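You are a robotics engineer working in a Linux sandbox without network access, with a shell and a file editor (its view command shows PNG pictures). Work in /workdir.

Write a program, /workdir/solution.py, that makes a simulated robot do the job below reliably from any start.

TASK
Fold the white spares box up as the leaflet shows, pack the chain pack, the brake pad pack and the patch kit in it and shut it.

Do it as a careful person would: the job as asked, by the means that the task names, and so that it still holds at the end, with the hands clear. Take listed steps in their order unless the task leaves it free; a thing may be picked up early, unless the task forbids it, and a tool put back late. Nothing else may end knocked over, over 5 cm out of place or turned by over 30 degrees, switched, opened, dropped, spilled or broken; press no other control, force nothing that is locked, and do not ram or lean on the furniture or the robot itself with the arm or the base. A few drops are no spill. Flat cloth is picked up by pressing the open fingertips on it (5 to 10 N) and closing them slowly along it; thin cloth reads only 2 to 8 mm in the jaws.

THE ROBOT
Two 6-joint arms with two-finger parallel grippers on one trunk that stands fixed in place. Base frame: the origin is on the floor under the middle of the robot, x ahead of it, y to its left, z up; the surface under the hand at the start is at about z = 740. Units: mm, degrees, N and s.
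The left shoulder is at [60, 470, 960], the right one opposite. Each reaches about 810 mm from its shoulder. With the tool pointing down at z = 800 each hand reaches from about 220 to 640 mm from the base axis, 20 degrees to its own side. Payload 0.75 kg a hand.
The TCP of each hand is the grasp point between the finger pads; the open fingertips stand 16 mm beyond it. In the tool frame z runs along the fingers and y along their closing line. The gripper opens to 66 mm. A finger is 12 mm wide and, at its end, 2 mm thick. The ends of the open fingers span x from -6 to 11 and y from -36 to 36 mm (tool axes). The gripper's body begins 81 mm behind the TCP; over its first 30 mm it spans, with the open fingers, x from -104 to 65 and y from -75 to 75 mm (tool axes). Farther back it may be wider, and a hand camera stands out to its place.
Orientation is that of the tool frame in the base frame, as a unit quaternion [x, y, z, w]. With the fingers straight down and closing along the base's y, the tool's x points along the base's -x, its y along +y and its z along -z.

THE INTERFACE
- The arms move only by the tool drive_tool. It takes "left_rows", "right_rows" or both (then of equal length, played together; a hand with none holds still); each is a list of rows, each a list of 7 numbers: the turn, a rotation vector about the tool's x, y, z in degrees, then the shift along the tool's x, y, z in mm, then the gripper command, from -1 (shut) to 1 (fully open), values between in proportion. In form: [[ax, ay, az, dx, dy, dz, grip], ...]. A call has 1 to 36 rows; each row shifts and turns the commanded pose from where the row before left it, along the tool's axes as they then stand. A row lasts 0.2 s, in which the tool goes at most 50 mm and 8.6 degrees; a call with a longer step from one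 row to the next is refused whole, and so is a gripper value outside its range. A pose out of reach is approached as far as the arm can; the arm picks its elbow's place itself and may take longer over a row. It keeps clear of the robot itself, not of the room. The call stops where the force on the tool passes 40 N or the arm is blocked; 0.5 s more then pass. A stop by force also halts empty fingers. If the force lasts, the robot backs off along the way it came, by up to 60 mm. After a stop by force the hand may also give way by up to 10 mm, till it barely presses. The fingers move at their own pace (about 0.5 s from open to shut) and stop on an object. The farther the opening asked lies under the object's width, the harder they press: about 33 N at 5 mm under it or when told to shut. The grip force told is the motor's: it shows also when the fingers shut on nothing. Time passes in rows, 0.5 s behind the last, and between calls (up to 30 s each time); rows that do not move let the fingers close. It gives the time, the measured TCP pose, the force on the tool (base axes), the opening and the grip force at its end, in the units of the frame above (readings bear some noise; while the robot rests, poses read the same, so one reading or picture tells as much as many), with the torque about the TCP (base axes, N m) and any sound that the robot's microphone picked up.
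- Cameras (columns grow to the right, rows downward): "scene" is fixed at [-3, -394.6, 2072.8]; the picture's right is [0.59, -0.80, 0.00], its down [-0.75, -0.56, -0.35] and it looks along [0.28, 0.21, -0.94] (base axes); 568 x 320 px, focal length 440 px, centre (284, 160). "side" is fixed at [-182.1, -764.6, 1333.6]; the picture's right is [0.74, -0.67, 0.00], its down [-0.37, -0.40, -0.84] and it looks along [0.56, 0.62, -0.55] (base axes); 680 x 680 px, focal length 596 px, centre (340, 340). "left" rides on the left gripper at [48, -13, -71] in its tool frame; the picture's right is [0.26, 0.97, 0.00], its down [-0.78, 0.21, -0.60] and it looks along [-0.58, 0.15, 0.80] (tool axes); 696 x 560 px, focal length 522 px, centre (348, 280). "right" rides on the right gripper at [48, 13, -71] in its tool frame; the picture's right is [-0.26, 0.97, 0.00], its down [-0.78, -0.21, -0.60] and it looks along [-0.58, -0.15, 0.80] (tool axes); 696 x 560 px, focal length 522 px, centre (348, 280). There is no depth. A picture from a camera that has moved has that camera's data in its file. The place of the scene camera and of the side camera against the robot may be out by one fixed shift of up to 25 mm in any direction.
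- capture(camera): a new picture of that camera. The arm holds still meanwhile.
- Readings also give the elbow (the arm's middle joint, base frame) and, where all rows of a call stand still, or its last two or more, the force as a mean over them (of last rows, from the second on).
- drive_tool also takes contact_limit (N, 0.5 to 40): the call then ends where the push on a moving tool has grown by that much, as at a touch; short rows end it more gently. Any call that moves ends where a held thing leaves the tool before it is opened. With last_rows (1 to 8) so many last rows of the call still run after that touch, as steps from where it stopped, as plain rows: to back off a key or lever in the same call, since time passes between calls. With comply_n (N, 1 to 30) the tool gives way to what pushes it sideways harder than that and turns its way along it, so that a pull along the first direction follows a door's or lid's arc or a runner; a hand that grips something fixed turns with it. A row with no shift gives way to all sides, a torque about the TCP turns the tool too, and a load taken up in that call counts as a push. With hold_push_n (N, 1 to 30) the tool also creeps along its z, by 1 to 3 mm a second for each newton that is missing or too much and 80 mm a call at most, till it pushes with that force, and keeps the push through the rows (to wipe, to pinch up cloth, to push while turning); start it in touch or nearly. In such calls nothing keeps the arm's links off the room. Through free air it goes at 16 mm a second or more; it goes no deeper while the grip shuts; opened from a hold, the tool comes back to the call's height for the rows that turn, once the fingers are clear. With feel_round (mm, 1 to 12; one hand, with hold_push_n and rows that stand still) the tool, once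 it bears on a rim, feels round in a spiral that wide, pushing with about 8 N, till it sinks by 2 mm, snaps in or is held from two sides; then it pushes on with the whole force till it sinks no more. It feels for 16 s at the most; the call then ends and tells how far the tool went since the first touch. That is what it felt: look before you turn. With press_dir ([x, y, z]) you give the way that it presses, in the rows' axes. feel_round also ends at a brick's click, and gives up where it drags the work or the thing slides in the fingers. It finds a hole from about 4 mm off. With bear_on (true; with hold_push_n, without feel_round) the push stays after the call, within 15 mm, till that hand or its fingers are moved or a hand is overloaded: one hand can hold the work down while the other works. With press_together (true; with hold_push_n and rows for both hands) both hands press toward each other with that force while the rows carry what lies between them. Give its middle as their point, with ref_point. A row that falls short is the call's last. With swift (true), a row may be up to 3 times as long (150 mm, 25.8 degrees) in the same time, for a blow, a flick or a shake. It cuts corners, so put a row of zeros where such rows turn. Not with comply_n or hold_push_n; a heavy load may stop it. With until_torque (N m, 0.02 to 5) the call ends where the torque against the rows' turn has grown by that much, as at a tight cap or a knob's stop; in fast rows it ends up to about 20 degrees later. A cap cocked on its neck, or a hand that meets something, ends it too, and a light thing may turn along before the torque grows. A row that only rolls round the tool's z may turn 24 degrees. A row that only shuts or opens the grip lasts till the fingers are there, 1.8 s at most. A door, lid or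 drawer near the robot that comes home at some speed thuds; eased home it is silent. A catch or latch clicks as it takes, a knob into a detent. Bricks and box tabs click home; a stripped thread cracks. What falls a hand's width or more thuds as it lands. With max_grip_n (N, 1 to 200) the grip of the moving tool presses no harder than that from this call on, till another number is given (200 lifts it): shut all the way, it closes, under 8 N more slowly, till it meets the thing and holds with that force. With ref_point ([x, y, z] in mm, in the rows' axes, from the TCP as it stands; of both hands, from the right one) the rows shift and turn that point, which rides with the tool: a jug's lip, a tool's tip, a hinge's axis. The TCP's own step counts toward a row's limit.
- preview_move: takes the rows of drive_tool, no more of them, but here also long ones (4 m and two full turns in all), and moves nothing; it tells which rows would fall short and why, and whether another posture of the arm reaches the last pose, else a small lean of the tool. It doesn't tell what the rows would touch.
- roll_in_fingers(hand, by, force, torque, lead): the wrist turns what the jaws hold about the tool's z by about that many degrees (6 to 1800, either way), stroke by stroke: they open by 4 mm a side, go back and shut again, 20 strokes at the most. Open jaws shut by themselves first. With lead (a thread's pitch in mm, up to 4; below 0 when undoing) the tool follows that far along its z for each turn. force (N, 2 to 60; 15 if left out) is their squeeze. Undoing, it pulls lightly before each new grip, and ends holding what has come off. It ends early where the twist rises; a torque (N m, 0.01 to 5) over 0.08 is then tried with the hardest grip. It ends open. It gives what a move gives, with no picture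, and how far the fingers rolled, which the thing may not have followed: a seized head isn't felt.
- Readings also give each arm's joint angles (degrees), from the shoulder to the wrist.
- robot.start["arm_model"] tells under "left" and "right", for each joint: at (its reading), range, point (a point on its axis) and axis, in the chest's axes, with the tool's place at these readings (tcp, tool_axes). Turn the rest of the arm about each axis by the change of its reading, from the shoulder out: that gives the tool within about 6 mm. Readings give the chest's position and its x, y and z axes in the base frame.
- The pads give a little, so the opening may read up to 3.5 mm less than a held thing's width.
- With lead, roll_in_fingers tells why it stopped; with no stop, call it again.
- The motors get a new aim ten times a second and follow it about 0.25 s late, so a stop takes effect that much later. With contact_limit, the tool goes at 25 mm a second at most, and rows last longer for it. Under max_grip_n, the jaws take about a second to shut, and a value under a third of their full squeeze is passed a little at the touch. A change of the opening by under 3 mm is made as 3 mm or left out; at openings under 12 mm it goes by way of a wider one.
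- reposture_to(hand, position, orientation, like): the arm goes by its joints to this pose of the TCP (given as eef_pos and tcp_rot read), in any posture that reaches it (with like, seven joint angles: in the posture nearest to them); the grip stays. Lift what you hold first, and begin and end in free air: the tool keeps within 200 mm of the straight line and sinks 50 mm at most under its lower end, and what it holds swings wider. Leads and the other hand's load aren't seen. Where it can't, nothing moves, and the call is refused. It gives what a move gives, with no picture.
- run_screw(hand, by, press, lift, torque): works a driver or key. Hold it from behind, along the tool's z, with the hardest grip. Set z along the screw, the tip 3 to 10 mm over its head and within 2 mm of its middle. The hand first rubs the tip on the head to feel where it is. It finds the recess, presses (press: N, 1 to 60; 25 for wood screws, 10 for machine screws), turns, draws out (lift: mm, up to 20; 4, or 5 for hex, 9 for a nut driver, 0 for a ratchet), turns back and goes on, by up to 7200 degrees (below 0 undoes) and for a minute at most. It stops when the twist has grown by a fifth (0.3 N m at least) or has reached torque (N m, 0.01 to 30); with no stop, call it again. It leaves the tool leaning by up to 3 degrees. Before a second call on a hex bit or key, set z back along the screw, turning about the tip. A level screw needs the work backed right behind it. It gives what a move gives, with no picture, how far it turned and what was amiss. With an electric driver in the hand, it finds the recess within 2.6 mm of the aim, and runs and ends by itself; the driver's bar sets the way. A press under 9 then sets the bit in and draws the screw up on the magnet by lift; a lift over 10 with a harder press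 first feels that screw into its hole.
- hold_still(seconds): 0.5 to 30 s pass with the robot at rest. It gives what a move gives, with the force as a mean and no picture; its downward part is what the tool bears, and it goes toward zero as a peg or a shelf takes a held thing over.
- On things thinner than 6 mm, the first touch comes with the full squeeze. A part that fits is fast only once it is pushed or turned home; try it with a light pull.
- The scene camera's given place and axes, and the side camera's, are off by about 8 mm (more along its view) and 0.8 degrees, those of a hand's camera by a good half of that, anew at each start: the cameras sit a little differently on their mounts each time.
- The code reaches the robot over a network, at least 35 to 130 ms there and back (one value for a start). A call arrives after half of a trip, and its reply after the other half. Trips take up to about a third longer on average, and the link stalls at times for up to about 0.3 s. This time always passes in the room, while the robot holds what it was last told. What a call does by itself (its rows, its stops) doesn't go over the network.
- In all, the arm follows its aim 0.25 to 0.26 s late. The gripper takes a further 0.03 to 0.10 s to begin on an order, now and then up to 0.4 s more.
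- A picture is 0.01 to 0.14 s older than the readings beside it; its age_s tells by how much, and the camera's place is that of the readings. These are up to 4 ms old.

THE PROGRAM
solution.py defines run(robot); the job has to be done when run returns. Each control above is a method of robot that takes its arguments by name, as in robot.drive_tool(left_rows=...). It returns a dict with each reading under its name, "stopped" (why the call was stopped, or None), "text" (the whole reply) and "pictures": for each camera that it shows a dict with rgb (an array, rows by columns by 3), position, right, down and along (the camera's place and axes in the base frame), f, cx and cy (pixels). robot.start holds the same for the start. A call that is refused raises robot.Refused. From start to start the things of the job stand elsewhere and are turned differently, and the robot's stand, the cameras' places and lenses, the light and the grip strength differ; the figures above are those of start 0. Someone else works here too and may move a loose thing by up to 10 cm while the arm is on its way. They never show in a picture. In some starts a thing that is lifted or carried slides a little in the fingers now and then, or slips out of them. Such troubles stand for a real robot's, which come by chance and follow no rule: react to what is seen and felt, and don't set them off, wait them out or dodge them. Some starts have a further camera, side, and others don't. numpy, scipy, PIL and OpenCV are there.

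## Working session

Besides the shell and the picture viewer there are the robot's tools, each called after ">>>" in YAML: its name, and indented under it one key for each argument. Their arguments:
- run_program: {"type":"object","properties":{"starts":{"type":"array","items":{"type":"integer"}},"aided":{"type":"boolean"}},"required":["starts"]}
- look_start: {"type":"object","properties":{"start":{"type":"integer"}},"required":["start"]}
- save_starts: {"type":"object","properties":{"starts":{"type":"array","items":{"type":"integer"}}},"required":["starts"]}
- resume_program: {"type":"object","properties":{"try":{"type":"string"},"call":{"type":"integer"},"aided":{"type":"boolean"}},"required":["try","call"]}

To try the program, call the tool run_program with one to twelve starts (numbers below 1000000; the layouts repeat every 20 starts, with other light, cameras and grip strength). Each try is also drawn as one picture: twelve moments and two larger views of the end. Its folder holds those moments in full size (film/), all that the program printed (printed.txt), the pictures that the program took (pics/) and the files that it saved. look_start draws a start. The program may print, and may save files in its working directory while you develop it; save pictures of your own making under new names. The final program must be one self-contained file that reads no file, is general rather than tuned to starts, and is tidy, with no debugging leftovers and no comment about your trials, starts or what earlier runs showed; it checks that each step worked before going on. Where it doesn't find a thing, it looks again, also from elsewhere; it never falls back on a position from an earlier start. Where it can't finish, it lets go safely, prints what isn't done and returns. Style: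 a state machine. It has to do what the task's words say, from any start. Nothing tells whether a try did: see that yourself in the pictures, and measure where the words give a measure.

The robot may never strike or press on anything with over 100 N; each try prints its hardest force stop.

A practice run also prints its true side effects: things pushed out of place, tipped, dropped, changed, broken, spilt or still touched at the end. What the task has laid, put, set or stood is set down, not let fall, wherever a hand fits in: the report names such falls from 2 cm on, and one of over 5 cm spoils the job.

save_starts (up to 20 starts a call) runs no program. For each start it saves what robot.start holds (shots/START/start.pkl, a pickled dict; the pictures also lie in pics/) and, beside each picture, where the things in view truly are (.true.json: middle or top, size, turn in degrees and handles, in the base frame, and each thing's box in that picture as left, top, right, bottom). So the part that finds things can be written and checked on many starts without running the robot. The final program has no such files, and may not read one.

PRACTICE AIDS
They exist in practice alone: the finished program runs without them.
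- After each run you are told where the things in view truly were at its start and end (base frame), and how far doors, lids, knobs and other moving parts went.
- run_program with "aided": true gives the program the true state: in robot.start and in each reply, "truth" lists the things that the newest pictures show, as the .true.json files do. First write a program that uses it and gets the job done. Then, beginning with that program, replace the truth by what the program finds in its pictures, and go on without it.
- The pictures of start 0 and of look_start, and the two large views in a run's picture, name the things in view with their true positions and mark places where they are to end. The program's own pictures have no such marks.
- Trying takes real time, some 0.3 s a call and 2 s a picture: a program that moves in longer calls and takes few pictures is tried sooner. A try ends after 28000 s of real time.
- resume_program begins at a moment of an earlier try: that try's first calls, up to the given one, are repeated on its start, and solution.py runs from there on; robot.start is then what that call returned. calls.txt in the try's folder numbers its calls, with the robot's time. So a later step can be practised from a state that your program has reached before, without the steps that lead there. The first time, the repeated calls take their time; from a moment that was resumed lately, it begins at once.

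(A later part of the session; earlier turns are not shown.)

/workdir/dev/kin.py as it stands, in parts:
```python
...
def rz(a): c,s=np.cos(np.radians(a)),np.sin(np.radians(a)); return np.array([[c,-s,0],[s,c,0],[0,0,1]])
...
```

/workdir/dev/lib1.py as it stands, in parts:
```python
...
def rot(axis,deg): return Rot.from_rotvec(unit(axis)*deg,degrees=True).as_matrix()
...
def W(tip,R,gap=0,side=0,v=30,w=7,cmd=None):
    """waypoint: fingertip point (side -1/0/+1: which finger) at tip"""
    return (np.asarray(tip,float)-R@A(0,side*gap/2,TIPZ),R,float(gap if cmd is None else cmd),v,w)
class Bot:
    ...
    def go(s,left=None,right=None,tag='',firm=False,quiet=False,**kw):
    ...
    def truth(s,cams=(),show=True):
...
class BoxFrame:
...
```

View /workdir/start0/pics/000_side.png

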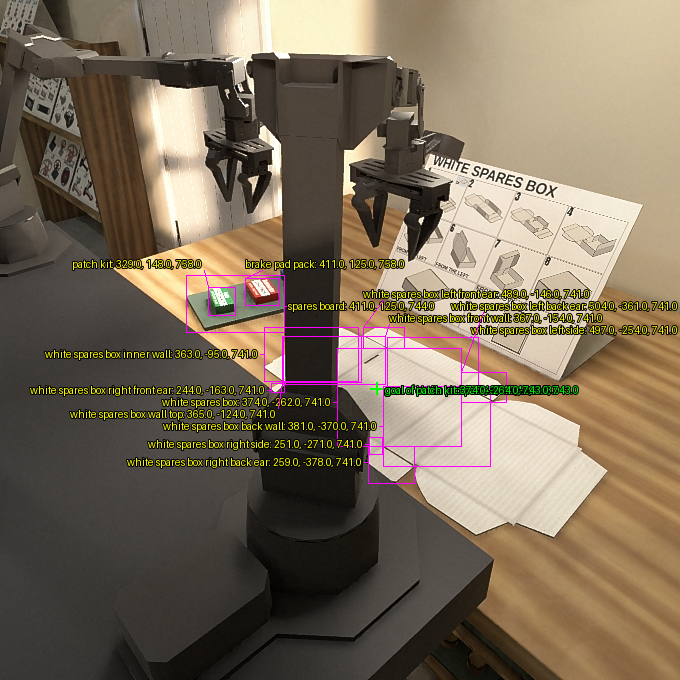

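```bash
cd /workdir; ls start0/pics runs runs/018* ; cat dev/b_vision.py; cat dev/dbg.py; cat dev/kin.py
```

```text
runs:
002_start0
003_start0
004_start0
005_start0
006_start0
007_start0
008_start0
009_start0
010_start0
011_start0
012_start0
013_start0
014_start0
015_start0
016_start0
017_start20
017_start40
017_start60
018_start20
018_start60

runs/018_start20:
calls.txt
film
film.png
pics
printed.txt
solution.py

runs/018_start60:
calls.txt
film
film.png
pics
printed.txt
solution.py

start0/pics:
000_left.json
000_left.png
000_right.json
000_right.png
000_scene.json
000_scene.png
000_side.json
000_side.png


# ---------------------------------------------------------------- pictures

def sample(image, pixels, order=1):
    return map_coordinates(image, [pixels[..., 1] - 0.5, pixels[..., 0] - 0.5], order=order, cval=np.nan)


class View:
    """A picture with its camera's pose, which is uncertain by `doubt` (mm, degrees) about `pivot`."""

    def __init__(self, picture, R, position, pivot=None, doubt=(3.0, 0.5)):
        self.rgb = picture["rgb"].astype(np.float32)
        self.f, self.centre = picture["f"], vec(picture["cx"], picture["cy"])
        self.R0, self.position0 = R, np.asarray(position, float)
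        self.pivot = self.position0 if pivot is None else pivot
        self.doubt = np.repeat(np.asarray(doubt, float), 3)
        self.hidden = np.zeros(self.rgb.shape[:2], np.float32)
        self.card = cv2.GaussianBlur(np.log(self.rgb[..., 2] + 25), (0, 0), 0.8)
        self.correct(np.zeros(6))

    def correct(self, error):
        self.error = error
        turn = from_rotvec(error[3:])
        self.R = turn @ self.R0
        self.position = self.pivot + turn @ (self.position0 - self.pivot) + error[:3]

    def project(self, points):
        c = (points - self.position) @ self.R
        return self.centre + self.f * c[..., :2] / np.maximum(c[..., 2:], 1.0)

    def on_plane(self, pixels, z):
        pixels = (np.asarray(pixels, float) - self.centre) / self.f
        rays = np.concatenate([pixels, np.ones(pixels.shape[:-1] + (1,))], -1) @ self.R.T
        return self.position + rays * (z - self.position[2]) / rays[..., 2:]

    def hide(self, parts, margin):
        """Marks what these convex parts cover."""
        mask = np.zeros(self.hidden.shape, np.uint8)
        for part in parts:
            depth = (part - self.position) @ self.R[:, 2] - 8
            ahead, behind = np.flatnonzero(depth > 0), np.flatnonzero(depth <= 0)
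            if len(ahead):
                cuts = [part[i] + (part[j] - part[i]) * depth[i] / (depth[i] - depth[j]) for i in ahead for j in behind]
                pixels = self.project(np.vstack([part[ahead], *cuts])).clip(-2e4, 2e4)
                cv2.fillConvexPoly(mask, cv2.convexHull(pixels.astype(np.int32)), 1)
        self.hidden = np.maximum(self.hidden, cv2.dilate(mask, np.ones((2 * margin + 1,) * 2, np.uint8)))

    def shows(self, pixels):
        return sample(self.hidden, pixels, 0) == 0


def edge_peaks(image, pixels, normals, reach, polarity):
    """The three strongest steps along each normal: their offsets and strengths."""
    offsets = np.arange(-reach - 1, reach + 1.1, 0.5 if reach < 12 else 1.0)
    step = offsets[1] - offsets[0]
    slope = np.gradient(sample(image, pixels[:, None] + normals[:, None] * offsets[:, None]), step, axis=1)
    slope = np.nan_to_num(np.where(polarity[:, None] == 0, abs(slope), slope * polarity[:, None]))
    before, here, after = slope[:, :-2], slope[:, 1:-1], slope[:, 2:]
    peaks = np.where((here > before) & (here >= after) & (here > 0), here, 0)
    best = np.argsort(-peaks, axis=1)[:, :3]
    before, here, after, strength = (np.take_along_axis(a, best, 1) for a in (before, here, after, peaks))
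    shift = 0.5 * (before - after) / np.minimum(before - 2 * here + after, -1e-9)
    return offsets[1:-1][best] + step * shift.clip(-1, 1), strength


# ---------------------------------------------------------------- where a hand's camera really sits

MOUNT = {hand: (frame(vec(-0.5772, -0.153 * s, 0.8021), vec(-0.7753, -0.2057 * s, -0.5971)), vec(48.1, 12.7 * s, -70.7))
         for hand, s in MIRROR.items()}
FINGER_EDGES = [((5.8, 0.18, 16.68), (-0.7, 0.08, 16.48)), ((7.8, 3.1, 14.7), (13.7, 14.7, -13.3)),
                ((-3.1, 0.3, 14.0), (-14.7, 3.5, -18.6))]


def find_mount(hand, picture, gap):
    """The camera's pose in the tool frame, from the outlines of the open fingers, and the share that fits."""
    t = np.linspace(0, 1, 12)[:, None]
    points = np.vstack([np.add(a, np.subtract(b, a) * t) for a, b in FINGER_EDGES]) + (0, gap / 2, 0)
    along = np.repeat([unit(np.subtract(b, a)) for a, b in FINGER_EDGES], len(t), 0)
    points, along = (np.vstack([a * (1, -1, 1), a]) for a in (points, along))
    view = View(picture, *MOUNT[hand], doubt=(3.5, 0.4))
    bright = cv2.GaussianBlur(np.log(view.rgb.max(2) + 25), (0, 0), 0.8)
    pixels = view.project(points)
    middles = np.repeat(pixels.reshape(2, -1, 2).mean(1), len(points) // 2, 0)
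    normals = unit((view.project(points + 0.1 * along) - pixels)[:, ::-1] * (-1, 1))
    normals *= np.sign(((pixels - middles) * normals).sum(1))[:, None]
    coarse = cv2.GaussianBlur(bright, (0, 0), 2.5)
    shifts = cuboid(*[np.arange(-12, 12.1, 1.0)] * 3)
    tried = view.project(points[::2] - shifts[:, None])
    steps = np.nan_to_num(sample(coarse, tried + 4 * normals[::2]) - sample(coarse, tried - 4 * normals[::2]))
    view.correct(np.r_[shifts[np.tanh(3 * steps).sum(1).argmax()], 0, 0, 0])
    for reach in (10, 5, 3):
        pixels = view.project(points)
        offsets, strength = edge_peaks(bright, pixels, normals, reach, np.ones(len(points)))
        found = pixels + normals * offsets[:, :1]
        for _ in range(4):
            miss = ((found - view.project(points)) * normals).sum(1)
            weight = (strength[:, 0] > 0.02) / (1 + (4 * miss / reach) ** 2) ** 2 / 0.4 ** 2
            J = view_jacobian(view, points, pixel_gradient(view, points, normals))
            H = J.T @ (J * weight[:, None]) + np.diag(view.doubt ** -2)
            view.correct(view.error + np.linalg.solve(H, J.T @ (weight * miss) - view.error / view.doubt ** 2))
    return (view.R, view.position), np.mean((abs(miss) < 1.2) & (strength[:, 0] > 0.02))


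def pixel_gradient(view, points, normals):
    """How far each point's picture moves along its normal when the point moves."""
    c = (points - view.position) @ view.R
    inward = -(normals * c[:, :2]).sum(1) / c[:, 2]
    return np.column_stack([normals, inward]) * (view.f / c[:, 2:]) @ view.R.T


def view_jacobian(view, points, gradient):
    return -np.hstack([gradient, np.radians(np.cross(points - view.pivot, gradient))])


# ---------------------------------------------------------------- fitting the box to pictures

def make_edge_points():
    """Points along the panels' outlines: panel, flat place, outward direction and the crease they lie on, if any."""
    rows = []
    for index, (name, (_, _, _, outline)) in enumerate(PANELS.items()):
        creases = [c for c in CREASES if c == name or PANELS[c][0] == name]
        for loop in [outline] + (SLOTS if name == "base" else []):
            for a, b in zip(loop, np.roll(loop, -1, 0)):
                length, along = np.linalg.norm(b - a), unit(b - a)
                on = [c for c in creases if max(abs(np.cross(vec(*p, CARD / 2) - PANELS[c][1], PANELS[c][2])[2])
                                                for p in (a, b)) < 0.1]
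                if length > 8:
                    for t in np.linspace(3, length - 3, max(2, int(length / 5))):
                        rows.append((index, *(a + along * t), along[1], -along[0], CREASES.index(on[0]) if on else -1))
    rows = np.array(rows)
    flat = np.column_stack([rows[:, 1:3], np.full(len(rows), CARD / 2)])
    return rows[:, 0].astype(int), flat, np.column_stack([rows[:, 3:5], np.zeros(len(rows))]), rows[:, 5].astype(int)


EDGE_PANEL, EDGE_FLAT, EDGE_OUT, EDGE_CREASE = make_edge_points()


def carries(crease, panel):
    return panel is not None and (panel == crease or carries(crease, PANELS[panel][0]))


CARRIED = {crease: np.array([carries(crease, panel) for panel in PANELS]) for crease in CREASES}


def inside(outline, points):
    a, b = outline, np.roll(outline, -1, 0)
    x, y = points[:, :1], points[:, 1:2]
    crosses = (a[:, 1] > y) != (b[:, 1] > y)
    return (crosses & (x < a[:, 0] + (y - a[:, 1]) * (b[:, 0] - a[:, 0]) / (b[:, 1] - a[:, 1] + 1e-9))).sum(1) % 2 == 1


def first_hit(box, eye, targets):
    """For each ray from the eye through a target: how far beyond the target it meets card, and which panel."""
    distance = np.linalg.norm(targets - eye, axis=1)
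    rays = (targets - eye) / distance[:, None]
    nearest, which = np.full(len(targets), np.inf), np.full(len(targets), -1)
    for index, (name, (R, t)) in enumerate(box.placed.items()):
        start, local = (eye - t) @ R, rays @ R
        outline = PANELS[name][3]
        for w in (0, CARD):
            length = (w - start[2]) / np.where(abs(local[:, 2]) < 1e-6, 1e-6, local[:, 2])
            spot = start[:2] + local[:, :2] * length[:, None]
            hit = (length > 0) & (length < nearest) & (spot > outline.min(0)).all(1) & (spot < outline.max(0)).all(1)
            hit[hit] = inside(outline, spot[hit])
            if name == "base":
                hit[hit] = ~(inside(SLOTS[0], spot[hit]) | inside(SLOTS[1], spot[hit]))
            nearest[hit], which[hit] = length[hit], index
    return nearest - distance, which


def place(box, panels, flat):
    R, t = (np.array(a)[panels] for a in zip(*box.placed.values()))
    return np.einsum("nij,nj->ni", R, flat) + t


class Edges:
    """The outlines of the box's faces that a view should show."""

    def __init__(self, box, view, skip=(), only=None):
        chosen = ~np.array([name in skip for name in PANELS])[EDGE_PANEL]
        if only is not None:
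            chosen &= CARRIED[only][EDGE_PANEL]
        panel, flat, out, crease = (a[chosen] for a in (EDGE_PANEL, EDGE_FLAT, EDGE_OUT, EDGE_CREASE))
        middle = place(box, panel, flat)
        outward = place(box, panel, flat + out) - middle
        up = place(box, panel, flat + EZ) - middle
        to_eye = unit(view.position - middle)
        facing = (up * to_eye).sum(1)
        flat = flat + EZ * (np.sign(facing) * CARD / 2)[:, None]
        points = place(box, panel, flat)
        pixels = view.project(points)
        keep = view.shows(pixels) & (abs(facing) > 0.06) & ((points - view.position) @ view.R[:, 2] > 20) & (crease < 0)
        panel, flat, points, pixels, outward, up, to_eye = (a[keep] for a in (panel, flat, points, pixels, outward, up, to_eye))
        normals = unit((view.project(points + np.cross(up, outward)) - pixels)[:, ::-1] * (-1, 1))
        normals *= np.sign(((view.project(points + outward) - pixels) * normals).sum(1))[:, None]
        clear = first_hit(box, view.position, points - 0.6 * outward)[0] > -1.0
        across = unit(outward - to_eye * (outward * to_eye).sum(1)[:, None])
        beyond, behind = first_hit(box, view.position, points + 1.2 * across)
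        cut_face = (outward * to_eye).sum(1) > 0.3
        clear &= beyond > -2.0
        clear &= (behind < 0) | (behind == panel) | (beyond > 4) | cut_face
        self.polarity = np.where((behind < 0) | cut_face, -1, 0)[clear]
        self.panel, self.flat, self.points, self.pixels, self.normals = (
            a[clear] for a in (panel, flat, points, pixels, normals))


def box_jacobian(box, names, panels, points, gradient):
    columns = []
    for name in names:
        if name in CREASES:
            point, axis = box.crease(name)
            columns.append(np.radians((np.cross(axis, points - point) * gradient).sum(1)) * CARRIED[name][panels])
        else:
            k = Box.POSE.index(name)
            columns.append(gradient[:, k] if k < 3 else np.radians(np.cross(points - box.origin, gradient)[:, k - 3]))
    return np.array(columns).reshape(len(names), len(points)).T


class Fit:
    """Refines the box's values that have a `doubt`, and the views' poses, on the edges in the pictures."""

    def __init__(self, box, views, doubt, reaches=(24, 12, 6, 3), skip=()):
        names = list(doubt)
        prior = np.concatenate([[doubt[n] for n in names]] + [view.doubt for view in views]) ** -2.0
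        x = np.concatenate([np.zeros(len(names))] + [view.error for view in views])
        self.box = box
        for reach in reaches:
            found = []
            for view in views:
                edges = Edges(self.box, view, skip)
                offsets, strength = edge_peaks(view.card, edges.pixels, edges.normals, reach, edges.polarity)
                ends = edges.pixels[:, None] + edges.normals[:, None] * offsets[..., None]
                strength = np.where(view.shows(ends), strength, 0)
                found.append((edges, offsets, np.clip((strength - 0.008) / 0.04, 0, 1)))
            for scale in reach * vec(0.6, 0.45, 0.33, 0.25, 0.2):
                H, g, self.hits = np.diag(prior), -prior * x, []
                for k, (view, (edges, offsets, strength)) in enumerate(zip(views, found)):
                    points = place(self.box, edges.panel, edges.flat)
                    misses = offsets - ((view.project(points) - edges.pixels) * edges.normals).sum(1)[:, None]
                    weights = strength / (1 + (misses / scale) ** 2) ** 2
                    best = weights.argmax(1)[:, None]
                    miss, weight = (np.take_along_axis(a, best, 1)[:, 0] for a in (misses, weights))
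                    gradient = pixel_gradient(view, points, edges.normals)
                    J = np.zeros((len(points), len(x)))
                    J[:, :len(names)] = box_jacobian(self.box, names, edges.panel, points, gradient)
                    J[:, len(names) + 6 * k:][:, :6] = view_jacobian(view, points, gradient)
                    H += J.T @ (J * weight[:, None]) / (1.5 * scale) ** 2
                    g += J.T @ (weight * miss) / (1.5 * scale) ** 2
                    self.hits.append((edges, (abs(miss) < 1.5) & (np.take_along_axis(strength, best, 1)[:, 0] > 0.1)))
                x = x + np.linalg.solve(H, g)
                self.box = box.but({name: box[name] + x[i] for i, name in enumerate(names)})
                for k, view in enumerate(views):
                    view.correct(x[len(names) + 6 * k:][:6])
        self.spread = dict(zip(names, np.sqrt(np.diag(np.linalg.inv(H)))))
        self.count = sum(int(hit.sum()) for _, hit in self.hits)
        self.share = self.count / max(1, sum(len(hit) for _, hit in self.hits))

    def support(self, *panels):
        """How many edge points of these panels were found, and how many were looked for."""
        wanted = np.array([name in panels for name in PANELS])
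        hits = np.concatenate([hit[wanted[edges.panel]] for edges, hit in self.hits])
        return int(hits.sum()), len(hits)


# ---- development helpers
import json, pickle, time
from PIL import Image
np.set_printoptions(suppress=True, precision=1, linewidth=200)
TRUE_NAMES = {'front wall': 'front', 'wall top': 'rim', 'inner wall': 'inner', 'back wall': 'back', 'lid': 'lid', 'lid flap': 'flap',
              'left side': 'far side', 'right side': 'near side', 'left front ear': 'far front ear', 'left back ear': 'far back ear',
              'right front ear': 'near front ear', 'right back ear': 'near back ear', 'left lid wing': 'far wing', 'right lid wing': 'near wing'}
SHORT = {n: ''.join(w[0] for w in n.split()).upper() if ' ' in n else n for n in CREASES}
def true_values(things):
    v = {}
    for t in things or []:
        n = t['name'].replace('white spares box', '').strip()
        if n == '' and 'centre' in t:
            v.update(x=t['centre'][0], y=t['centre'][1], yaw=wrap(t['yaw'] + 180))
            if t['tilt']: v['tilt'] = t['tilt']
        elif n in TRUE_NAMES: v[TRUE_NAMES[n]] = t['now']
    return v
def brief(v):
    return ' '.join(f"{SHORT.get(k,k)}={x:.0f}" for k, x in v.items() if k in ('x', 'y', 'yaw') or (k not in ('z','roll','pitch') and abs(x) > 1.5))
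def overlay(view, box, hits=None, name=None):
    im = np.ascontiguousarray((view.rgb * np.where(view.hidden > 0, .7, 1)[..., None]).astype(np.uint8))
    e, hit = hits if hits else (Edges(box, view), None)
    for i, q in enumerate(view.project(place(box, e.panel, e.flat))):
        c = (255, 0, 0) if hit is None or not hit[i] else (0, 200, 0) if e.polarity[i] else (0, 120, 255)
        cv2.circle(im, (int(q[0]), int(q[1])), 1 if view.rgb.shape[0] > 400 else 0, c, -1)
    if name: Image.fromarray(im).save(name)
    return im
import numpy as np
from scipy.spatial.transform import Rotation as Rot
def rx(a): c,s=np.cos(np.radians(a)),np.sin(np.radians(a)); return np.array([[1,0,0],[0,c,-s],[0,s,c]])
def ry(a): c,s=np.cos(np.radians(a)),np.sin(np.radians(a)); return np.array([[c,0,s],[0,1,0],[-s,0,c]])
def rz(a): c,s=np.cos(np.radians(a)),np.sin(np.radians(a)); return np.array([[c,-s,0],[s,c,0],[0,0,1]])
SH={'left':np.array([60,470,960.]),'right':np.array([60,-470,960.])}
SG={'left':-1,'right':1}
UP=np.array([59.55,0,300.]); FORE=300.; HAND=199.75
T0=np.array([[0,0,1],[0,1,0],[-1,0,0.]])
def fk(h,q,full=False):
    s=SG[h]; R0=rz(s*q[0]); R1=R0@ry(q[1]); e=SH[h]+R1@UP; R2=R1@ry(q[2]-90); w=e+R2[:,0]*FORE
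    R3=R2@rx(s*q[3]); R4=R3@ry(q[4]); R5=R4@rx(s*q[5]); p=w+R5[:,0]*HAND
    if full: return p,R5@T0,[SH[h],SH[h],e,w,w,w],[s*R0[:,2],R0[:,1],R1[:,1],s*R2[:,0],R3[:,1],s*R4[:,0]]
    return p,R5@T0
LO=np.array([-175,-104,2,-175,-105,-175]); HI=np.array([175,70,178,175,126,175])
def ik(h,p,R,near=None):
    s=SG[h]; R5=R@T0.T; d=p-R5[:,0]*HAND-SH[h]
    q0=np.degrees(np.arctan2(d[1],d[0])); r=np.hypot(d[0],d[1]); D=np.linalg.norm(d); L=np.linalg.norm(UP)
    c=(L*L+D*D-FORE**2)/(2*L*D)
    if abs(c)>1: return None
    el=np.arctan2(d[2],r)+np.arccos(c); q1=np.degrees(np.arctan2(UP[2],UP[0])-el)
    q2=90-q1-np.degrees(np.arctan2(d[2]-L*np.sin(el),r-L*np.cos(el)))
    M=(rz(q0)@ry(q1+q2-90)).T@R5
    q4=np.degrees(np.arccos(np.clip(M[0,0],-1,1))); q3=np.degrees(np.arctan2(M[1,0],-M[2,0])); q5=np.degrees(np.arctan2(M[0,1],M[0,2]))
    w=lambda a:(a+180)%360-180
    a=np.array([s*q0,q1,q2,s*q3,q4,s*q5]); b=np.array([s*q0,q1,q2,w(s*q3+180),-q4,w(s*q5+180)])
    if near is None: return a if abs(a[3])<=110 else b
    return a if abs(a-near)[3:].sum()<=abs(b-near)[3:].sum() else b
def jac(h,q):
    p,R,P,Ax=fk(h,q,True)
    return np.array([np.r_[np.cross(a,p-o),a] for o,a in zip(P,Ax)]).T
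def j6(j): return np.delete(np.array(j,float),2)
```

```bash
cd /workdir/runs; for r in 010 011 012 013 014 015 016; do echo == $r; tail -n 12 ${r}_start0/printed.txt | cut -c1-330; done
```

```text
== 010
up A [ 85.6 -19.   47.5] B [150.8 -19.2  56. ] F [0.0, 0.8, -2.7] -0.05 g 65.8 0.1 [369.0, -264.0] 0.1
   BOX [369.0, -264.0, 742.0] -176.0 0 {}
down A [ 92.1 -17.9   4.3] B [156.8 -18.2  -0. ] F [-4.5, -3.0, 14.4] -0.22 g 64.8 0.1 [369.0, -264.0] 0.1
squeeze A [100.7 -17.6   3. ] B [150.6 -17.8   0.1] F [-4.2, -2.1, 13.0] 0.06 g 50.0 11.5 [371.0, -263.0] -0.0
roll-2 A [101.  -17.8   3.1] B [151.  -18.1   2.2] F [1.8, 1.3, 14.6] 0.59 g 50.0 11.1 [371.0, -263.0] 2.3
roll0 A [100.8 -17.9   3. ] B [150.8 -18.4   4.2] F [-0.2, -0.8, 15.7] 0.59 g 50.0 11.1 [371.0, -263.0] 4.5
roll3 A [100.6 -18.3   3. ] B [150.5 -18.8   6.4] F [3.0, 0.6, 13.1] 0.62 g 50.0 11.3 [371.0, -263.0] 7.1
roll8 A [100.6 -18.5   3.4] B [149.9 -19.1  11.5] F [1.6, 0.9, 13.1] 0.63 g 50.0 11.1 [371.0, -263.0] 12.5
roll16 A [101.8 -19.    2.8] B [146.3 -19.5  16.4] F [0.4, -0.7, 10.9] 0.36 g 46.5 0.0 [372.0, -264.0] -0.0
open A [ 96.9 -18.    3. ] B [158.6 -18.5  23. ] F [5.5, 0.4, 7.4] 0.17 g 64.8 0.1 [367.0, -264.0] 0.0
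up A [ 85.2 -20.6  48.4] B [148.2 -21.2  66.1] F [0.3, 0.9, -1.5] -0.05 g 65.5 0.2 [362.0, -265.0] 0.0
   BOX [362.0, -265.0, 742.0] -175.0 0 {}
== 011
   BOX [374.0, -262.0, 741.0] -176.0 0 {}
down A [ 89.5 -19.4   3. ] B [155.5 -19.8   0. ] F [0.0, -0.5, 17.6] 0.83 g 66.1 0.3 [374.0, -262.0] 0.0
squeeze A [ 92.3 -18.7   3.2] B [151.7 -19.    0.4] F [-2.0, -1.4, 18.0] 0.72 g 59.5 8.1 [376.0, -261.0] 0.1
roll-1 A [ 92.3 -18.5   3. ] B [151.8 -19.    3. ] F [-1.3, -1.6, 16.9] 0.78 g 59.5 8.2 [377.0, -261.0] 3.1
roll3 A [ 92.6 -19.    3.2] B [151.6 -19.5   7.3] F [-0.4, -1.0, 17.6] 0.84 g 59.1 6.9 [377.0, -261.0] 7.6
roll6 A [ 92.4 -19.2   3.1] B [151.  -19.7  10.1] F [-1.4, -1.9, 18.7] 0.93 g 59.1 6.4 [377.0, -261.0] 10.9
roll8 A [ 95.7 -18.7   3.1] B [142.7 -19.   10.7] F [-3.1, -1.7, 17.3] 0.66 g 47.6 2.0 [380.0, -260.0] 0.0
open A [ 91.9 -18.4   3.3] B [156.  -18.8  14.4] F [1.1, -0.6, 7.4] 0.08 g 65.1 0.0 [377.0, -261.0] 0.1
up A [ 82.9 -19.3  47.7] B [147.8 -19.8  56.2] F [-0.1, 0.5, -3.5] -0.02 g 65.5 0.1 [375.0, -261.0] 0.1
   BOX [375.0, -261.0, 742.0] -176.0 0 {}
== 012
   BOX [374.0, -262.0, 741.0] -176.0 0 {}
down A [ 88.6 -19.5   3.5] B [152.5 -19.9  -0.3] F [-9.3, -4.3, 22.2] -0.42 g 64.0 0.1 [375.0, -261.0] -0.0
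squeeze A [ 93.1 -19.1   3.3] B [151.8 -19.7   0.2] F [-1.9, -2.1, 21.4] 0.83 g 58.8 15.7 [377.0, -261.0] 0.1
roll-1 A [ 93.2 -19.5   3. ] B [151.6 -20.    3.4] F [-0.6, -1.9, 22.1] 0.85 g 58.4 15.7 [377.0, -261.0] 3.8
roll6 A [ 93.4 -19.9   3.1] B [151.  -20.5  10.6] F [-2.3, -2.2, 21.7] 1.02 g 58.1 16.7 [377.0, -261.0] 11.9
roll10 A [ 99.  -19.    2.9] B [142.8 -19.3  12. ] F [-4.2, -3.0, 20.9] 0.46 g 44.8 1.2 [379.0, -260.0] 0.1
open A [ 95.3 -18.5   3.4] B [158.5 -19.3  17.6] F [1.9, -0.7, 10.9] 0.12 g 64.8 0.0 [376.0, -260.0] 0.1
up A [ 80.  -20.5  47.6] B [144.9 -21.3  58.5] F [0.1, 0.3, -1.6] -0.03 g 65.8 0.1 [373.0, -261.0] 0.1
   BOX [373.0, -261.0, 742.0] -176.0 0 {}
== 013
roll6 A [ 92.9 -19.6   3. ] B [152.2 -20.1  10.8] F [-2.3, -2.0, 22.6] 1.03 g 59.8 16.0 [378.0, -260.0] 12.3
roll6.5 A [ 92.7 -19.4   3.2] B [151.9 -20.   11.5] F [-1.8, -2.1, 23.4] 1.05 g 59.8 15.9 [378.0, -260.0] 13.0
roll7 A [ 92.8 -19.3   3.1] B [151.9 -20.   11.8] F [-1.8, -1.7, 21.9] 1.02 g 59.8 15.1 [378.0, -260.0] 13.3
roll7.5 A [ 92.8 -19.5   3.1] B [151.8 -20.   12.5] F [-1.8, -2.3, 21.7] 1.04 g 59.8 14.9 [378.0, -260.0] 14.0
roll8 A [ 92.8 -19.8   3. ] B [151.8 -20.4  12.9] F [-2.2, -3.3, 21.7] 1.05 g 59.8 14.8 [378.0, -260.0] 14.5
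roll8.5 A [ 93.  -19.9   3.1] B [151.5 -20.3  13.7] F [-2.5, -3.8, 22.6] 1.08 g 59.5 15.1 [378.0, -260.0] 15.5
roll9 A [ 93.  -19.6   3.2] B [151.4 -20.2  14.4] F [-1.5, -3.1, 21.3] 1.02 g 59.5 14.1 [378.0, -260.0] 16.1
roll9.5 A [ 93.  -19.7   3.2] B [151.3 -20.3  15. ] F [-1.7, -3.3, 22.0] 0.97 g 59.5 14.6 [378.0, -260.0] 16.8
roll10 A [ 97.7 -19.1   3.1] B [141.6 -19.5  12. ] F [-3.7, -3.1, 20.6] 0.61 g 44.8 0.1 [380.0, -260.0] 1.5
open A [ 94.2 -18.7   3.2] B [157.4 -19.4  17.6] F [2.1, -0.6, 11.3] 0.16 g 64.8 0.0 [377.0, -260.0] 1.5
up A [ 79.8 -21.7  48.8] B [144.6 -22.3  59.7] F [-0.5, 0.6, -2.5] -0.08 g 65.8 0.1 [373.0, -261.0] 1.5
   BOX [373.0, -261.0, 742.0] -176.0 0 {'left side': 1.5}
== 014
left_eef_pos: [346.5, 65.8, 985.7]
left_tcp_rot: [0.001, 1.0, 0.01, -0.006]
left_wrist_force: [0.2, 1.1, 0.8]
left_wrist_torque: [-0.05, 0.0, 0.02]
left_finger_gap: 66.1
left_grip_force: 0.1
left_joint angles: [54.7, 29.6, 0.0, 61.6, 0.0, 90.2, 54.5]
left_elbow: [175.9, 306.9, 1191.0]
r
open A [ 93.7 -18.1   3.3] B [148.2 -19.   37.6] F [3.2, -0.6, 8.7] 0.08 g 64.4 0.0 [374.0, -259.0] 5.3
up A [ 80.6 -21.5  48.8] B [138.1 -22.5  81.5] F [-0.5, -0.6, -3.6] -0.02 g 66.1 0.0 [370.0, -261.0] 5.3
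   BOX [370.0, -261.0, 742.0] -175.0 0 {'left side': 5.3}
== 015
   BOX [364.0, -261.0, 741.0] -176.0 0 {}
STOP None ['time_s: 52.6', "right hand out of reach, approached as far as the arm can: row 6 (row 6: the arm would meet the robot's body; short by 4.0 mm and 0.0 degrees)", "right joints allow a turn about the tool's z of: [0.0, 0.0]"]
STOP None ['time_s: 53.3', "right hand out of reach, approached as far as the arm can: row 1 (row 1: the arm would meet the robot's body; short by 4.0 mm and 0.0 degrees)", "right joints allow a turn about the tool's z of: [0.0, 0.0]"]
STOP None ['time_s: 54.1', "right hand out of reach, approached as far as the arm can: row 1 (row 1: the arm would meet the robot's body; short by 16.0 mm and 1.0 degrees)", "right joints allow a turn about the tool's z of: [210.0, -140.0]"]
STOP None ['time_s: 55.0', "right hand out of reach, approached as far as the arm can: row 1 (row 1: the arm would meet the robot's body; short by 5.0 mm and 1.0 degrees)", "right joints allow a turn about the tool's z of: [210.0, 0.0]"]
STOP None ['time_s: 55.8', "right hand out of reach, approached as far as the arm can: row 1 (row 1: the arm would meet the robot's body; short by 23.0 mm and 4.0 degrees)", "right joints allow a turn about the tool's z of: [0.0, 0.0]"]
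right side 9 0 0.0/66/0/w15.1 0.0/57/0/w14.9 0.0/42/0/w10.7 0.0/66/0/w57.2
   BOX [364.0, -261.0, 741.0] -176.0 0 {}
left front ear 6 0 0.0/64/0/w-0.3 -0.0/43/4/w-0.1 -0.0/43/4/w1.7 0.0/66/0/w47.1
   BOX [363.0, -265.0, 742.0] -176.0 0 {}
inner wall 9 0 0.0/63/0/w-0.6 0.2/47/9/w-0.4 2.7/47/9/w1.8 7.8/47/9/w6.5 0.4/42/1/w9.1 0.4/66/0/w60.2
   BOX [365.0, -273.0, 742.0] -176.0 0 {}
== 016
   BOX [374.0, -262.0, 741.0] -176.0 0 {}
5s hold l tip [ 377.7 -149.5  751.9] err [ 3.2 -6.  13.6] F [0.8, -1.4, 7.8] gap 0.0
6s hold l tip [ 377.7 -148.9  751.9] err [  6.5 -11.7  23.3] F [4.4, -8.1, 7.5] gap 0.0
8s hold l tip [ 376.7 -147.3  752.4] err [  8.9 -16.6  33.6] F [4.4, -10.0, 10.4] gap 0.0
9s hold l tip [ 375.5 -145.3  752.2] err [ 11.  -21.   43.1] F [4.8, -7.9, 14.0] gap 0.0
in B [149.5  58.1   0.9] F [14.6  5.4  1.4] [373.0, -261.0] -176.0 -0.0
lift B [145.5  55.3   0.8] F [13.6  3.8 -3.5] [367.0, -262.0] -178.0 0.1
lift B [144.   53.8   4.3] F [14.3  3.2 -3.4] [365.0, -262.0] -178.0 3.8
lift B [142.3  52.9   9. ] F [13.7  3.4 -4.7] [364.0, -262.0] -178.0 9.0
lift B [131.6  58.6  13.8] F [ 8.9  3.4 -2.9] [363.0, -262.0] -179.0 -0.0
   BOX [363.0, -262.0, 742.0] -179.0 0 {}
```

View /workdir/start0/pics/000_scene.png

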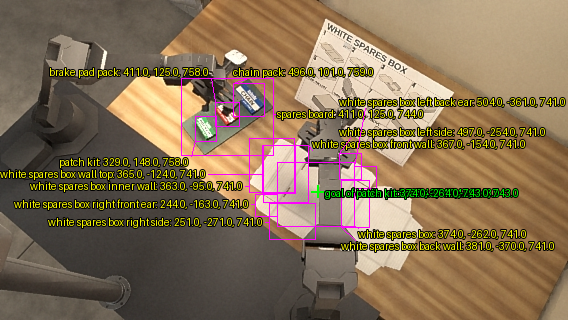

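```bash
cd /workdir/runs; grep -E "^(down|squeeze|roll|open|up|hold|   BOX|left side|wait)" 014_start0/printed.txt | cut -c1-150; sed -n '/^def run/,$p' 014_start0/solution.py; grep -E "^left side" 015_start0/printed.txt
```

```text
   BOX [374.0, -262.0, 741.0] -176.0 0 {}
down A [ 88.6 -19.5   3.5] B [152.5 -19.9  -0.3] F [-9.3, -4.3, 22.2] -0.42 g 64.0 0.1 [375.0, -261.0] -0.0
squeeze A [ 92.8 -19.1   3.3] B [151.8 -19.6   0.2] F [-4.9, -3.7, 21.6] 0.72 g 59.1 9.9 [377.0, -261.0] 0.0
roll4 A [ 92.7 -19.5   3.1] B [151.5 -20.2   8.7] F [-3.1, -3.6, 21.1] 0.98 g 59.1 10.2 [377.0, -261.0] 9.6
roll4.1 A [ 93.7 -19.    3.2] B [151.8 -19.7   9.1] F [-1.3, -2.1, 20.6] 0.87 g 58.4 10.0 [377.0, -261.0] 9.9
roll4.2 A [ 94.6 -18.4   3.2] B [152.3 -18.8   9.4] F [0.3, -1.8, 19.5] 0.84 g 58.1 9.9 [378.0, -260.0] 10.0
roll30 A [ 98.  -19.6   3. ] B [135.9 -20.5  26.3] F [-4.6, -2.0, 16.7] 0.37 g 44.4 0.1 [381.0, -259.0] 3.5
open A [ 93.8 -19.2   3.2] B [148.4 -19.8  37.3] F [3.5, -0.9, 9.9] 0.08 g 64.4 0.0 [378.0, -259.0] 3.5
up A [ 81.4 -21.6  50.1] B [138.9 -22.1  82.8] F [1.0, 0.7, -2.8] 0.06 g 66.1 0.1 [373.0, -260.0] 3.5
   BOX [373.0, -260.0, 742.0] -175.0 0 {'left side': 3.5}
down A [ 86.9 -18.4   3.9] B [150.  -18.6  -0.3] F [-11.7, -5.2, 25.7] -0.35 g 63.3 0.0 [373.0, -261.0] 3.3
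squeeze A [ 93.1 -18.    3. ] B [150.  -18.3  -0.1] F [-7.2, -4.5, 21.3] 0.61 g 57.0 9.9 [374.0, -260.0] 3.4
roll30 A [ 97.5 -18.8   3. ] B [135.  -19.7  26.1] F [-4.5, -3.2, 16.5] 0.39 g 44.1 0.1 [378.0, -259.0] 5.3
open A [ 93.7 -18.1   3.3] B [148.2 -19.   37.6] F [3.2, -0.6, 8.7] 0.08 g 64.4 0.0 [374.0, -259.0] 5.3
up A [ 80.6 -21.5  48.8] B [138.1 -22.5  81.5] F [-0.5, -0.6, -3.6] -0.02 g 66.1 0.0 [370.0, -261.0] 5.3
   BOX [370.0, -261.0, 742.0] -175.0 0 {'left side': 5.3}
def run(robot):
    b=Bot(robot); B=BoxFrame(b.truth())
    def R(phi): return rot(B.v,-phi)@B.R@rz(90)@DOWN
    def st(tag,p,**kw):
        b.go(right=p,tag=tag,quiet=True,**kw); T=b.truth(show=False); L=b.last
        print(tag,'A',B.R.T@(b.tip('right',1)-B.o),'B',B.R.T@(b.tip('right',-1)-B.o),'F',L['right_wrist_force'],L['right_wrist_torque'][1],'g',L['right_finger_gap'],L['right_grip_force'],T['']['centre'][:2],T['left side']['now'])
        return T['left side']['now']
    ua=82; d=-15; v=-20; a=8
    def w(phi,sp): return W(B(ua,v,d),R(phi),a*np.cos(np.radians(phi))+np.sqrt(53.5**2-(a*np.sin(np.radians(phi)))**2)-1,1,cmd=45,w=sp)
    for force,plan in ((12,[(4,2,30),(4.1,2,30),(4.2,2,0),(30,2,0)]),(12,[(30,8,0)])):
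        b.go(right=W(B(ua,v,30),R(-5),66,1),tag='over',quiet=True); b.truth(['right'],show=False)
        b.go(right=W(B(ua,v,10),R(-5),66,1,v=8),quiet=True)
        st('down',W(B(ua,v,d),R(-4.2),66,1,v=4),firm=True)
        st('squeeze',[W(B(ua,v,d),R(-4.2),66,1,cmd=45)]*2,max_grip_n=force,firm=True)
        for phi,sp,wait in plan:
            ang=st(f'roll{phi}',w(phi,sp),firm=True)
            if wait: robot.hold_still(seconds=wait)
            if b.last['right_finger_gap']<48: print(b.last['text'][:300]); break
        st('open',[W(B(ua,v,d+3),R(phi),63,1,cmd=66)]*2,firm=True)
        ang=st('up',W(B(ua,v,50),R(phi),66,1))
        B=BoxFrame(b.truth())
        if ang>4: break
left side 9 12 -0.1/65/0/w2.3 -0.0/43/3/w2.8 -0.0/42/0/w4.6 0.0/66/0/w55.7
left side 9 0 -0.0/64/0/w-0.3 0.1/58/10/w-0.1 3.6/58/9/w3.0 9.1/57/8/w8.1 13.2/57/7/w12.1 0.1/43/1/w13.1 0.1/66/0/w71.6
left side 9 0 -0.0/64/0/w-0.3 0.0/58/8/w0.1 3.5/58/7/w3.4 9.2/58/6/w8.4 0.0/46/2/w10.5 0.0/41/1/w12.5 0.1/66/0/w71.6
```

```bash
cd /workdir/dev; cat > e5.py <<'EOF'
def run(robot):
    b=Bot(robot); B=BoxFrame(b.truth())
    def R(phi): return rot(B.v,-phi)@B.R@rz(90)@DOWN
    def st(p,**kw):
        b.go(right=p,quiet=True,**kw); T=b.truth(show=False); L=b.last
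        s.append(f"{T['left side']['now']}/g{L['right_finger_gap']:.0f}/N{L['right_grip_force']:.0f}/Fx{L['right_wrist_force'][0]:.0f}/Fz{L['right_wrist_force'][2]:.0f}/T{L['right_wrist_torque'][1]:.2f}/x{T['']['centre'][0]:.0f}")
        return T['left side']['now']
    ua=82; d=-16; v=-20; a=8
    def w(phi,dl): return W(B(ua-dl,v,d),R(phi),a*np.cos(np.radians(phi))+np.sqrt(53.5**2-(a*np.sin(np.radians(phi)))**2)-1,1,cmd=45,w=2)
    for force,dl in ((16,6),(16,12),(22,9)):
        s=[]
        b.go(right=W(B(ua,v,30),R(-5),66,1),quiet=True); b.truth(['right'],show=False)
        b.go(right=W(B(ua,v,10),R(-5),66,1,v=8),quiet=True)
        st(W(B(ua,v,d),R(-4.2),66,1,v=4),firm=True)
        st([W(B(ua,v,d),R(-4.2),66,1,cmd=45)]*2,max_grip_n=force,firm=True)
        for phi in (-4,3,7,11,15,20,26,32,40):
            ang=st(w(phi,dl),firm=True)
            if b.last['right_finger_gap']<48: break
        st([W(B(ua,v,d+3),R(phi),63,1,cmd=66)]*2,firm=True)
        ang=st(W(B(ua,v,70),R(phi),66,1))
        print(force,dl,*s)
        B=BoxFrame(b.truth())
        if ang>8: break
EOF
cat kin.py lib1.py e5.py > ../solution.py
```

```text
(no output)
```

>>> run_program:
  starts: [0]
  aided: true

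```text
start 0: the program ran to its end; ended at 59 s after 38 calls; force stops 0; side effects: none; picture: runs/019_start0/film.png
truly, at the start (base frame, mm): white spares box middle [374.0, -262.0, 741.0], turned -176.0 degrees; chain pack middle [496.0, 101.0, 759.0], turned -104.0 degrees; white spares box inside top [374.0, -264.0, 743.0], turned -176.0 degrees; brake pad pack middle [411.0, 125.0, 758.0], turned -108.0 degrees; patch kit middle [329.0, 148.0, 758.0], turned -111.0 degrees; spares board middle [411.0, 125.0, 744.0], turned -106.0 degrees; white spares box front wall middle [367.0, -154.0, 741.0], turned to -0.0 degrees (shut 90.0, open 0.0); white spares box left side middle [497.0, -254.0, 741.0], turned to 0.0 degrees (shut 90.0, open 0.0); white spares box back wall middle [381.0, -370.0, 741.0], turned to -0.0 degrees (shut 90.0, open 0.0); white spares box right side middle [251.0, -271.0, 741.0], turned to 0.0 degrees (shut 90.0, open 0.0); white spares box wall top middle [365.0, -124.0, 741.0], turned to -0.0 degrees (shut 90.0, open 0.0); white spares box inner wall middle [363.0, -95.0, 741.0], turned to -0.0 degrees (shut 90.0, open 0.0); white spares box left front ear middle [489.0, -146.0, 741.0], turned to -0.0 degrees (shut 90.0, open 0.0); white spares box left back ear middle [504.0, -361.0, 741.0], turned to 0.0 degrees (shut 90.0, open 0.0); white spares box right front ear middle [244.0, -163.0, 741.0], turned to -0.0 degrees (shut 90.0, open 0.0); white spares box right back ear middle [259.0, -378.0, 741.0], turned to 0.0 degrees (shut 90.0, open 0.0)
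truly, at the end (base frame, mm): white spares box middle [345.0, -264.0, 742.0], turned -175.0 degrees; chain pack middle [496.0, 101.0, 759.0], turned -104.0 degrees; white spares box inside top [345.0, -265.0, 743.0], turned -175.0 degrees; brake pad pack middle [411.0, 125.0, 758.0], turned -108.0 degrees; patch kit middle [329.0, 148.0, 758.0], turned -111.0 degrees; white spares box left side middle [467.0, -252.0, 748.0], turned to 13.1 degrees (shut 90.0, open 0.0); white spares box left back ear middle [477.0, -359.0, 748.0], turned to 0.0 degrees (shut 90.0, open 0.0); white spares box left front ear middle [457.0, -145.0, 748.0], turned to 0.0 degrees (shut 90.0, open 0.0); white spares box back wall middle [355.0, -371.0, 742.0], turned to -0.0 degrees (shut 90.0, open 0.0); white spares box front wall middle [335.0, -156.0, 742.0], turned to 0.1 degrees (shut 90.0, open 0.0); white spares box left lid wing middle [477.0, -467.0, 742.0], turned to 0.0 degrees (shut 90.0, open 0.0); white spares box wall top middle [332.0, -126.0, 742.0], turned to -0.0 degrees (shut 90.0, open 0.0); box leaflet middle [695.0, -226.0, 873.0], turned -89.0 degrees; white spares box inner wall middle [329.0, -97.0, 742.0], turned to -0.0 degrees (shut 90.0, open 0.0); white spares box lid middle [365.0, -474.0, 741.0], turned to 0.0 degrees (shut 90.0, open 0.0); white spares box right side middle [222.0, -275.0, 742.0], turned to 0.0 degrees (shut 90.0, open 0.0)
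truly, parts that move: white spares box front wall turns from 90 (shut) to 0 (open) degrees: -0 at the start, -0 to 0.1 on the way, 0.1 at the end; white spares box left side turns from 90 (shut) to 0 (open) degrees: 0 at the start, 0 to 37.5 on the way, 13.1 at the end; white spares box back wall turns from 90 (shut) to 0 (open) degrees: -0 at the start, -0 to -0 on the way, -0 at the end; white spares box right side turns from 90 (shut) to 0 (open) degrees: 0 at the start, 0 to 0 on the way, 0 at the end; white spares box wall top turns from 90 (shut) to 0 (open) degrees: -0 at the start, -0 to -0 on the way, -0 at the end; white spares box inner wall turns from 90 (shut) to 0 (open) degrees: -0 at the start, -0 to -0 on the way, -0 at the end; white spares box left front ear turns from 90 (shut) to 0 (open) degrees: -0 at the start, -0 to -0 on the way, 0 at the end; white spares box left back ear turns from 90 (shut) to 0 (open) degrees: 0 at the start, 0 to 0 on the way, 0 at the end
   BOX [374.0, -262.0, 741.0] -176.0 0 {}
16 6 -0.0/g64/N0/Fx-10/Fz24/T-0.41/x374 0.1/g58/N15/Fx-7/Fz22/T0.80/x376 1.6/g57/N16/Fx4/Fz20/T0.60/x376 9.2/g57/N15/Fx2/Fz19/T0.80/x376 13.6/g57/N14/Fx3/Fz19/T0.79/x376 1.3/g45/N0/Fx-2/Fz19/T0.45/x374 1.3/g66/N0/Fx-1/Fz16/T0.35/x371 1.3/g66/N0/Fx-0/Fz-3/T-0.04/x369
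   BOX [369.0, -262.0, 742.0] -176.0 0 {'left side': 1.3}
16 12 1.2/g64/N0/Fx-10/Fz23/T-0.39/x369 1.4/g55/N16/Fx-3/Fz22/T0.84/x371 3.8/g55/N15/Fx10/Fz16/T0.38/x370 11.1/g55/N15/Fx9/Fz16/T0.44/x370 13.8/g50/N16/Fx9/Fz14/T0.45/x366 17.5/g50/N16/Fx8/Fz14/T0.49/x366 21.3/g50/N16/Fx8/Fz12/T0.43/x366 5.3/g44/N0/Fx6/Fz11/T0.04/x364 5.2/g66/N0/Fx-9/Fz21/T0.62/x357 5.2/g66/N0/Fx-0/Fz-2/T-0.03/x353
   BOX [353.0, -264.0, 742.0] -175.0 0 {'left side': 5.2}
22 9 5.3/g64/N0/Fx-10/Fz25/T-0.43/x354 6.5/g49/N16/Fx-2/Fz23/T0.86/x353 8.5/g49/N16/Fx9/Fz15/T0.41/x353 15.2/g49/N16/Fx8/Fz15/T0.42/x353 19.1/g49/N16/Fx7/Fz15/T0.49/x353 23.1/g49/N16/Fx8/Fz14/T0.43/x353 26.8/g49/N16/Fx8/Fz13/T0.40/x353 31.9/g49/N13/Fx7/Fz11/T0.20/x352 37.5/g48/N10/Fx6/Fz12/T0.29/x350 13.1/g65/N0/Fx-4/Fz15/T0.31/x347 13.1/g66/N0/Fx-1/Fz-4/T-0.07/x345
   BOX [345.0, -264.0, 742.0] -175.0 0 {'left side': 13.1}
```

```bash
cd /workdir/dev; tail -3 ../runs/019_start0/calls.txt | cut -c1-200; cat > e6.py <<'EOF'
def run(robot):
    b=Bot(robot); B=BoxFrame(b.truth(['right']))
    def R(phi): return rot(B.v,-phi)@B.R@rz(90)@DOWN
    def st(p,**kw):
        b.go(right=p,quiet=True,**kw); T=b.truth(show=False); L=b.last
        s.append(f"{T['left side']['now']}/g{L['right_finger_gap']:.0f}/N{L['right_grip_force']:.0f}/Fx{L['right_wrist_force'][0]:.0f}/Fz{L['right_wrist_force'][2]:.0f}/T{L['right_wrist_torque'][1]:.2f}/x{T['']['centre'][0]:.0f}")
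        return T['left side']['now']
    ua=82; d=-14; v=-20; ang=13
    for k in range(2):
        s=[]
        b.go(right=W(B(ua,v,60),R(-3),66,1),quiet=True); b.truth(['right'],show=False)
        b.go(right=W(B(ua,v,10),R(-3),66,1,v=8),quiet=True)
        st(W(B(ua,v,d),R(-3),66,1,v=4),firm=True)
        if k==0:
            st([W(B(ua,v,d),R(-3),66,1,cmd=30)]*2,max_grip_n=20,firm=True)
            for phi in (5,13,21,29,37):
                st(W(B(ua-3,v,d),R(phi),b.last['right_finger_gap'],1,cmd=30,w=2),firm=True)
            st([W(B(ua,v,d+3),R(phi),63,1,cmd=66)]*2,firm=True)
        else:
            for g in (54,48,42,34,26,18,10):
                st([W(B(ua+3,v,d),R(0),g,1,v=2)]*1,max_grip_n=30,firm=True)
            st([W(B(ua,v,d+3),R(0),g,1,cmd=40)]*2,firm=True)
            st([W(B(ua,v,d+3),R(0),66,1,cmd=66,v=4)],firm=True); phi=0
        ang=st(W(B(ua-5,v,80),R(phi),66,1))
        robot.hold_still(seconds=10); st(W(B(ua-5,v,80),R(phi),66,1))
        print(*s)
        B=BoxFrame(b.truth())
EOF
cat kin.py lib1.py e6.py > ../solution.py
```

```text
36 56.5 s drive_tool
37 57.4 s drive_tool
38 58.6 s drive_tool
```

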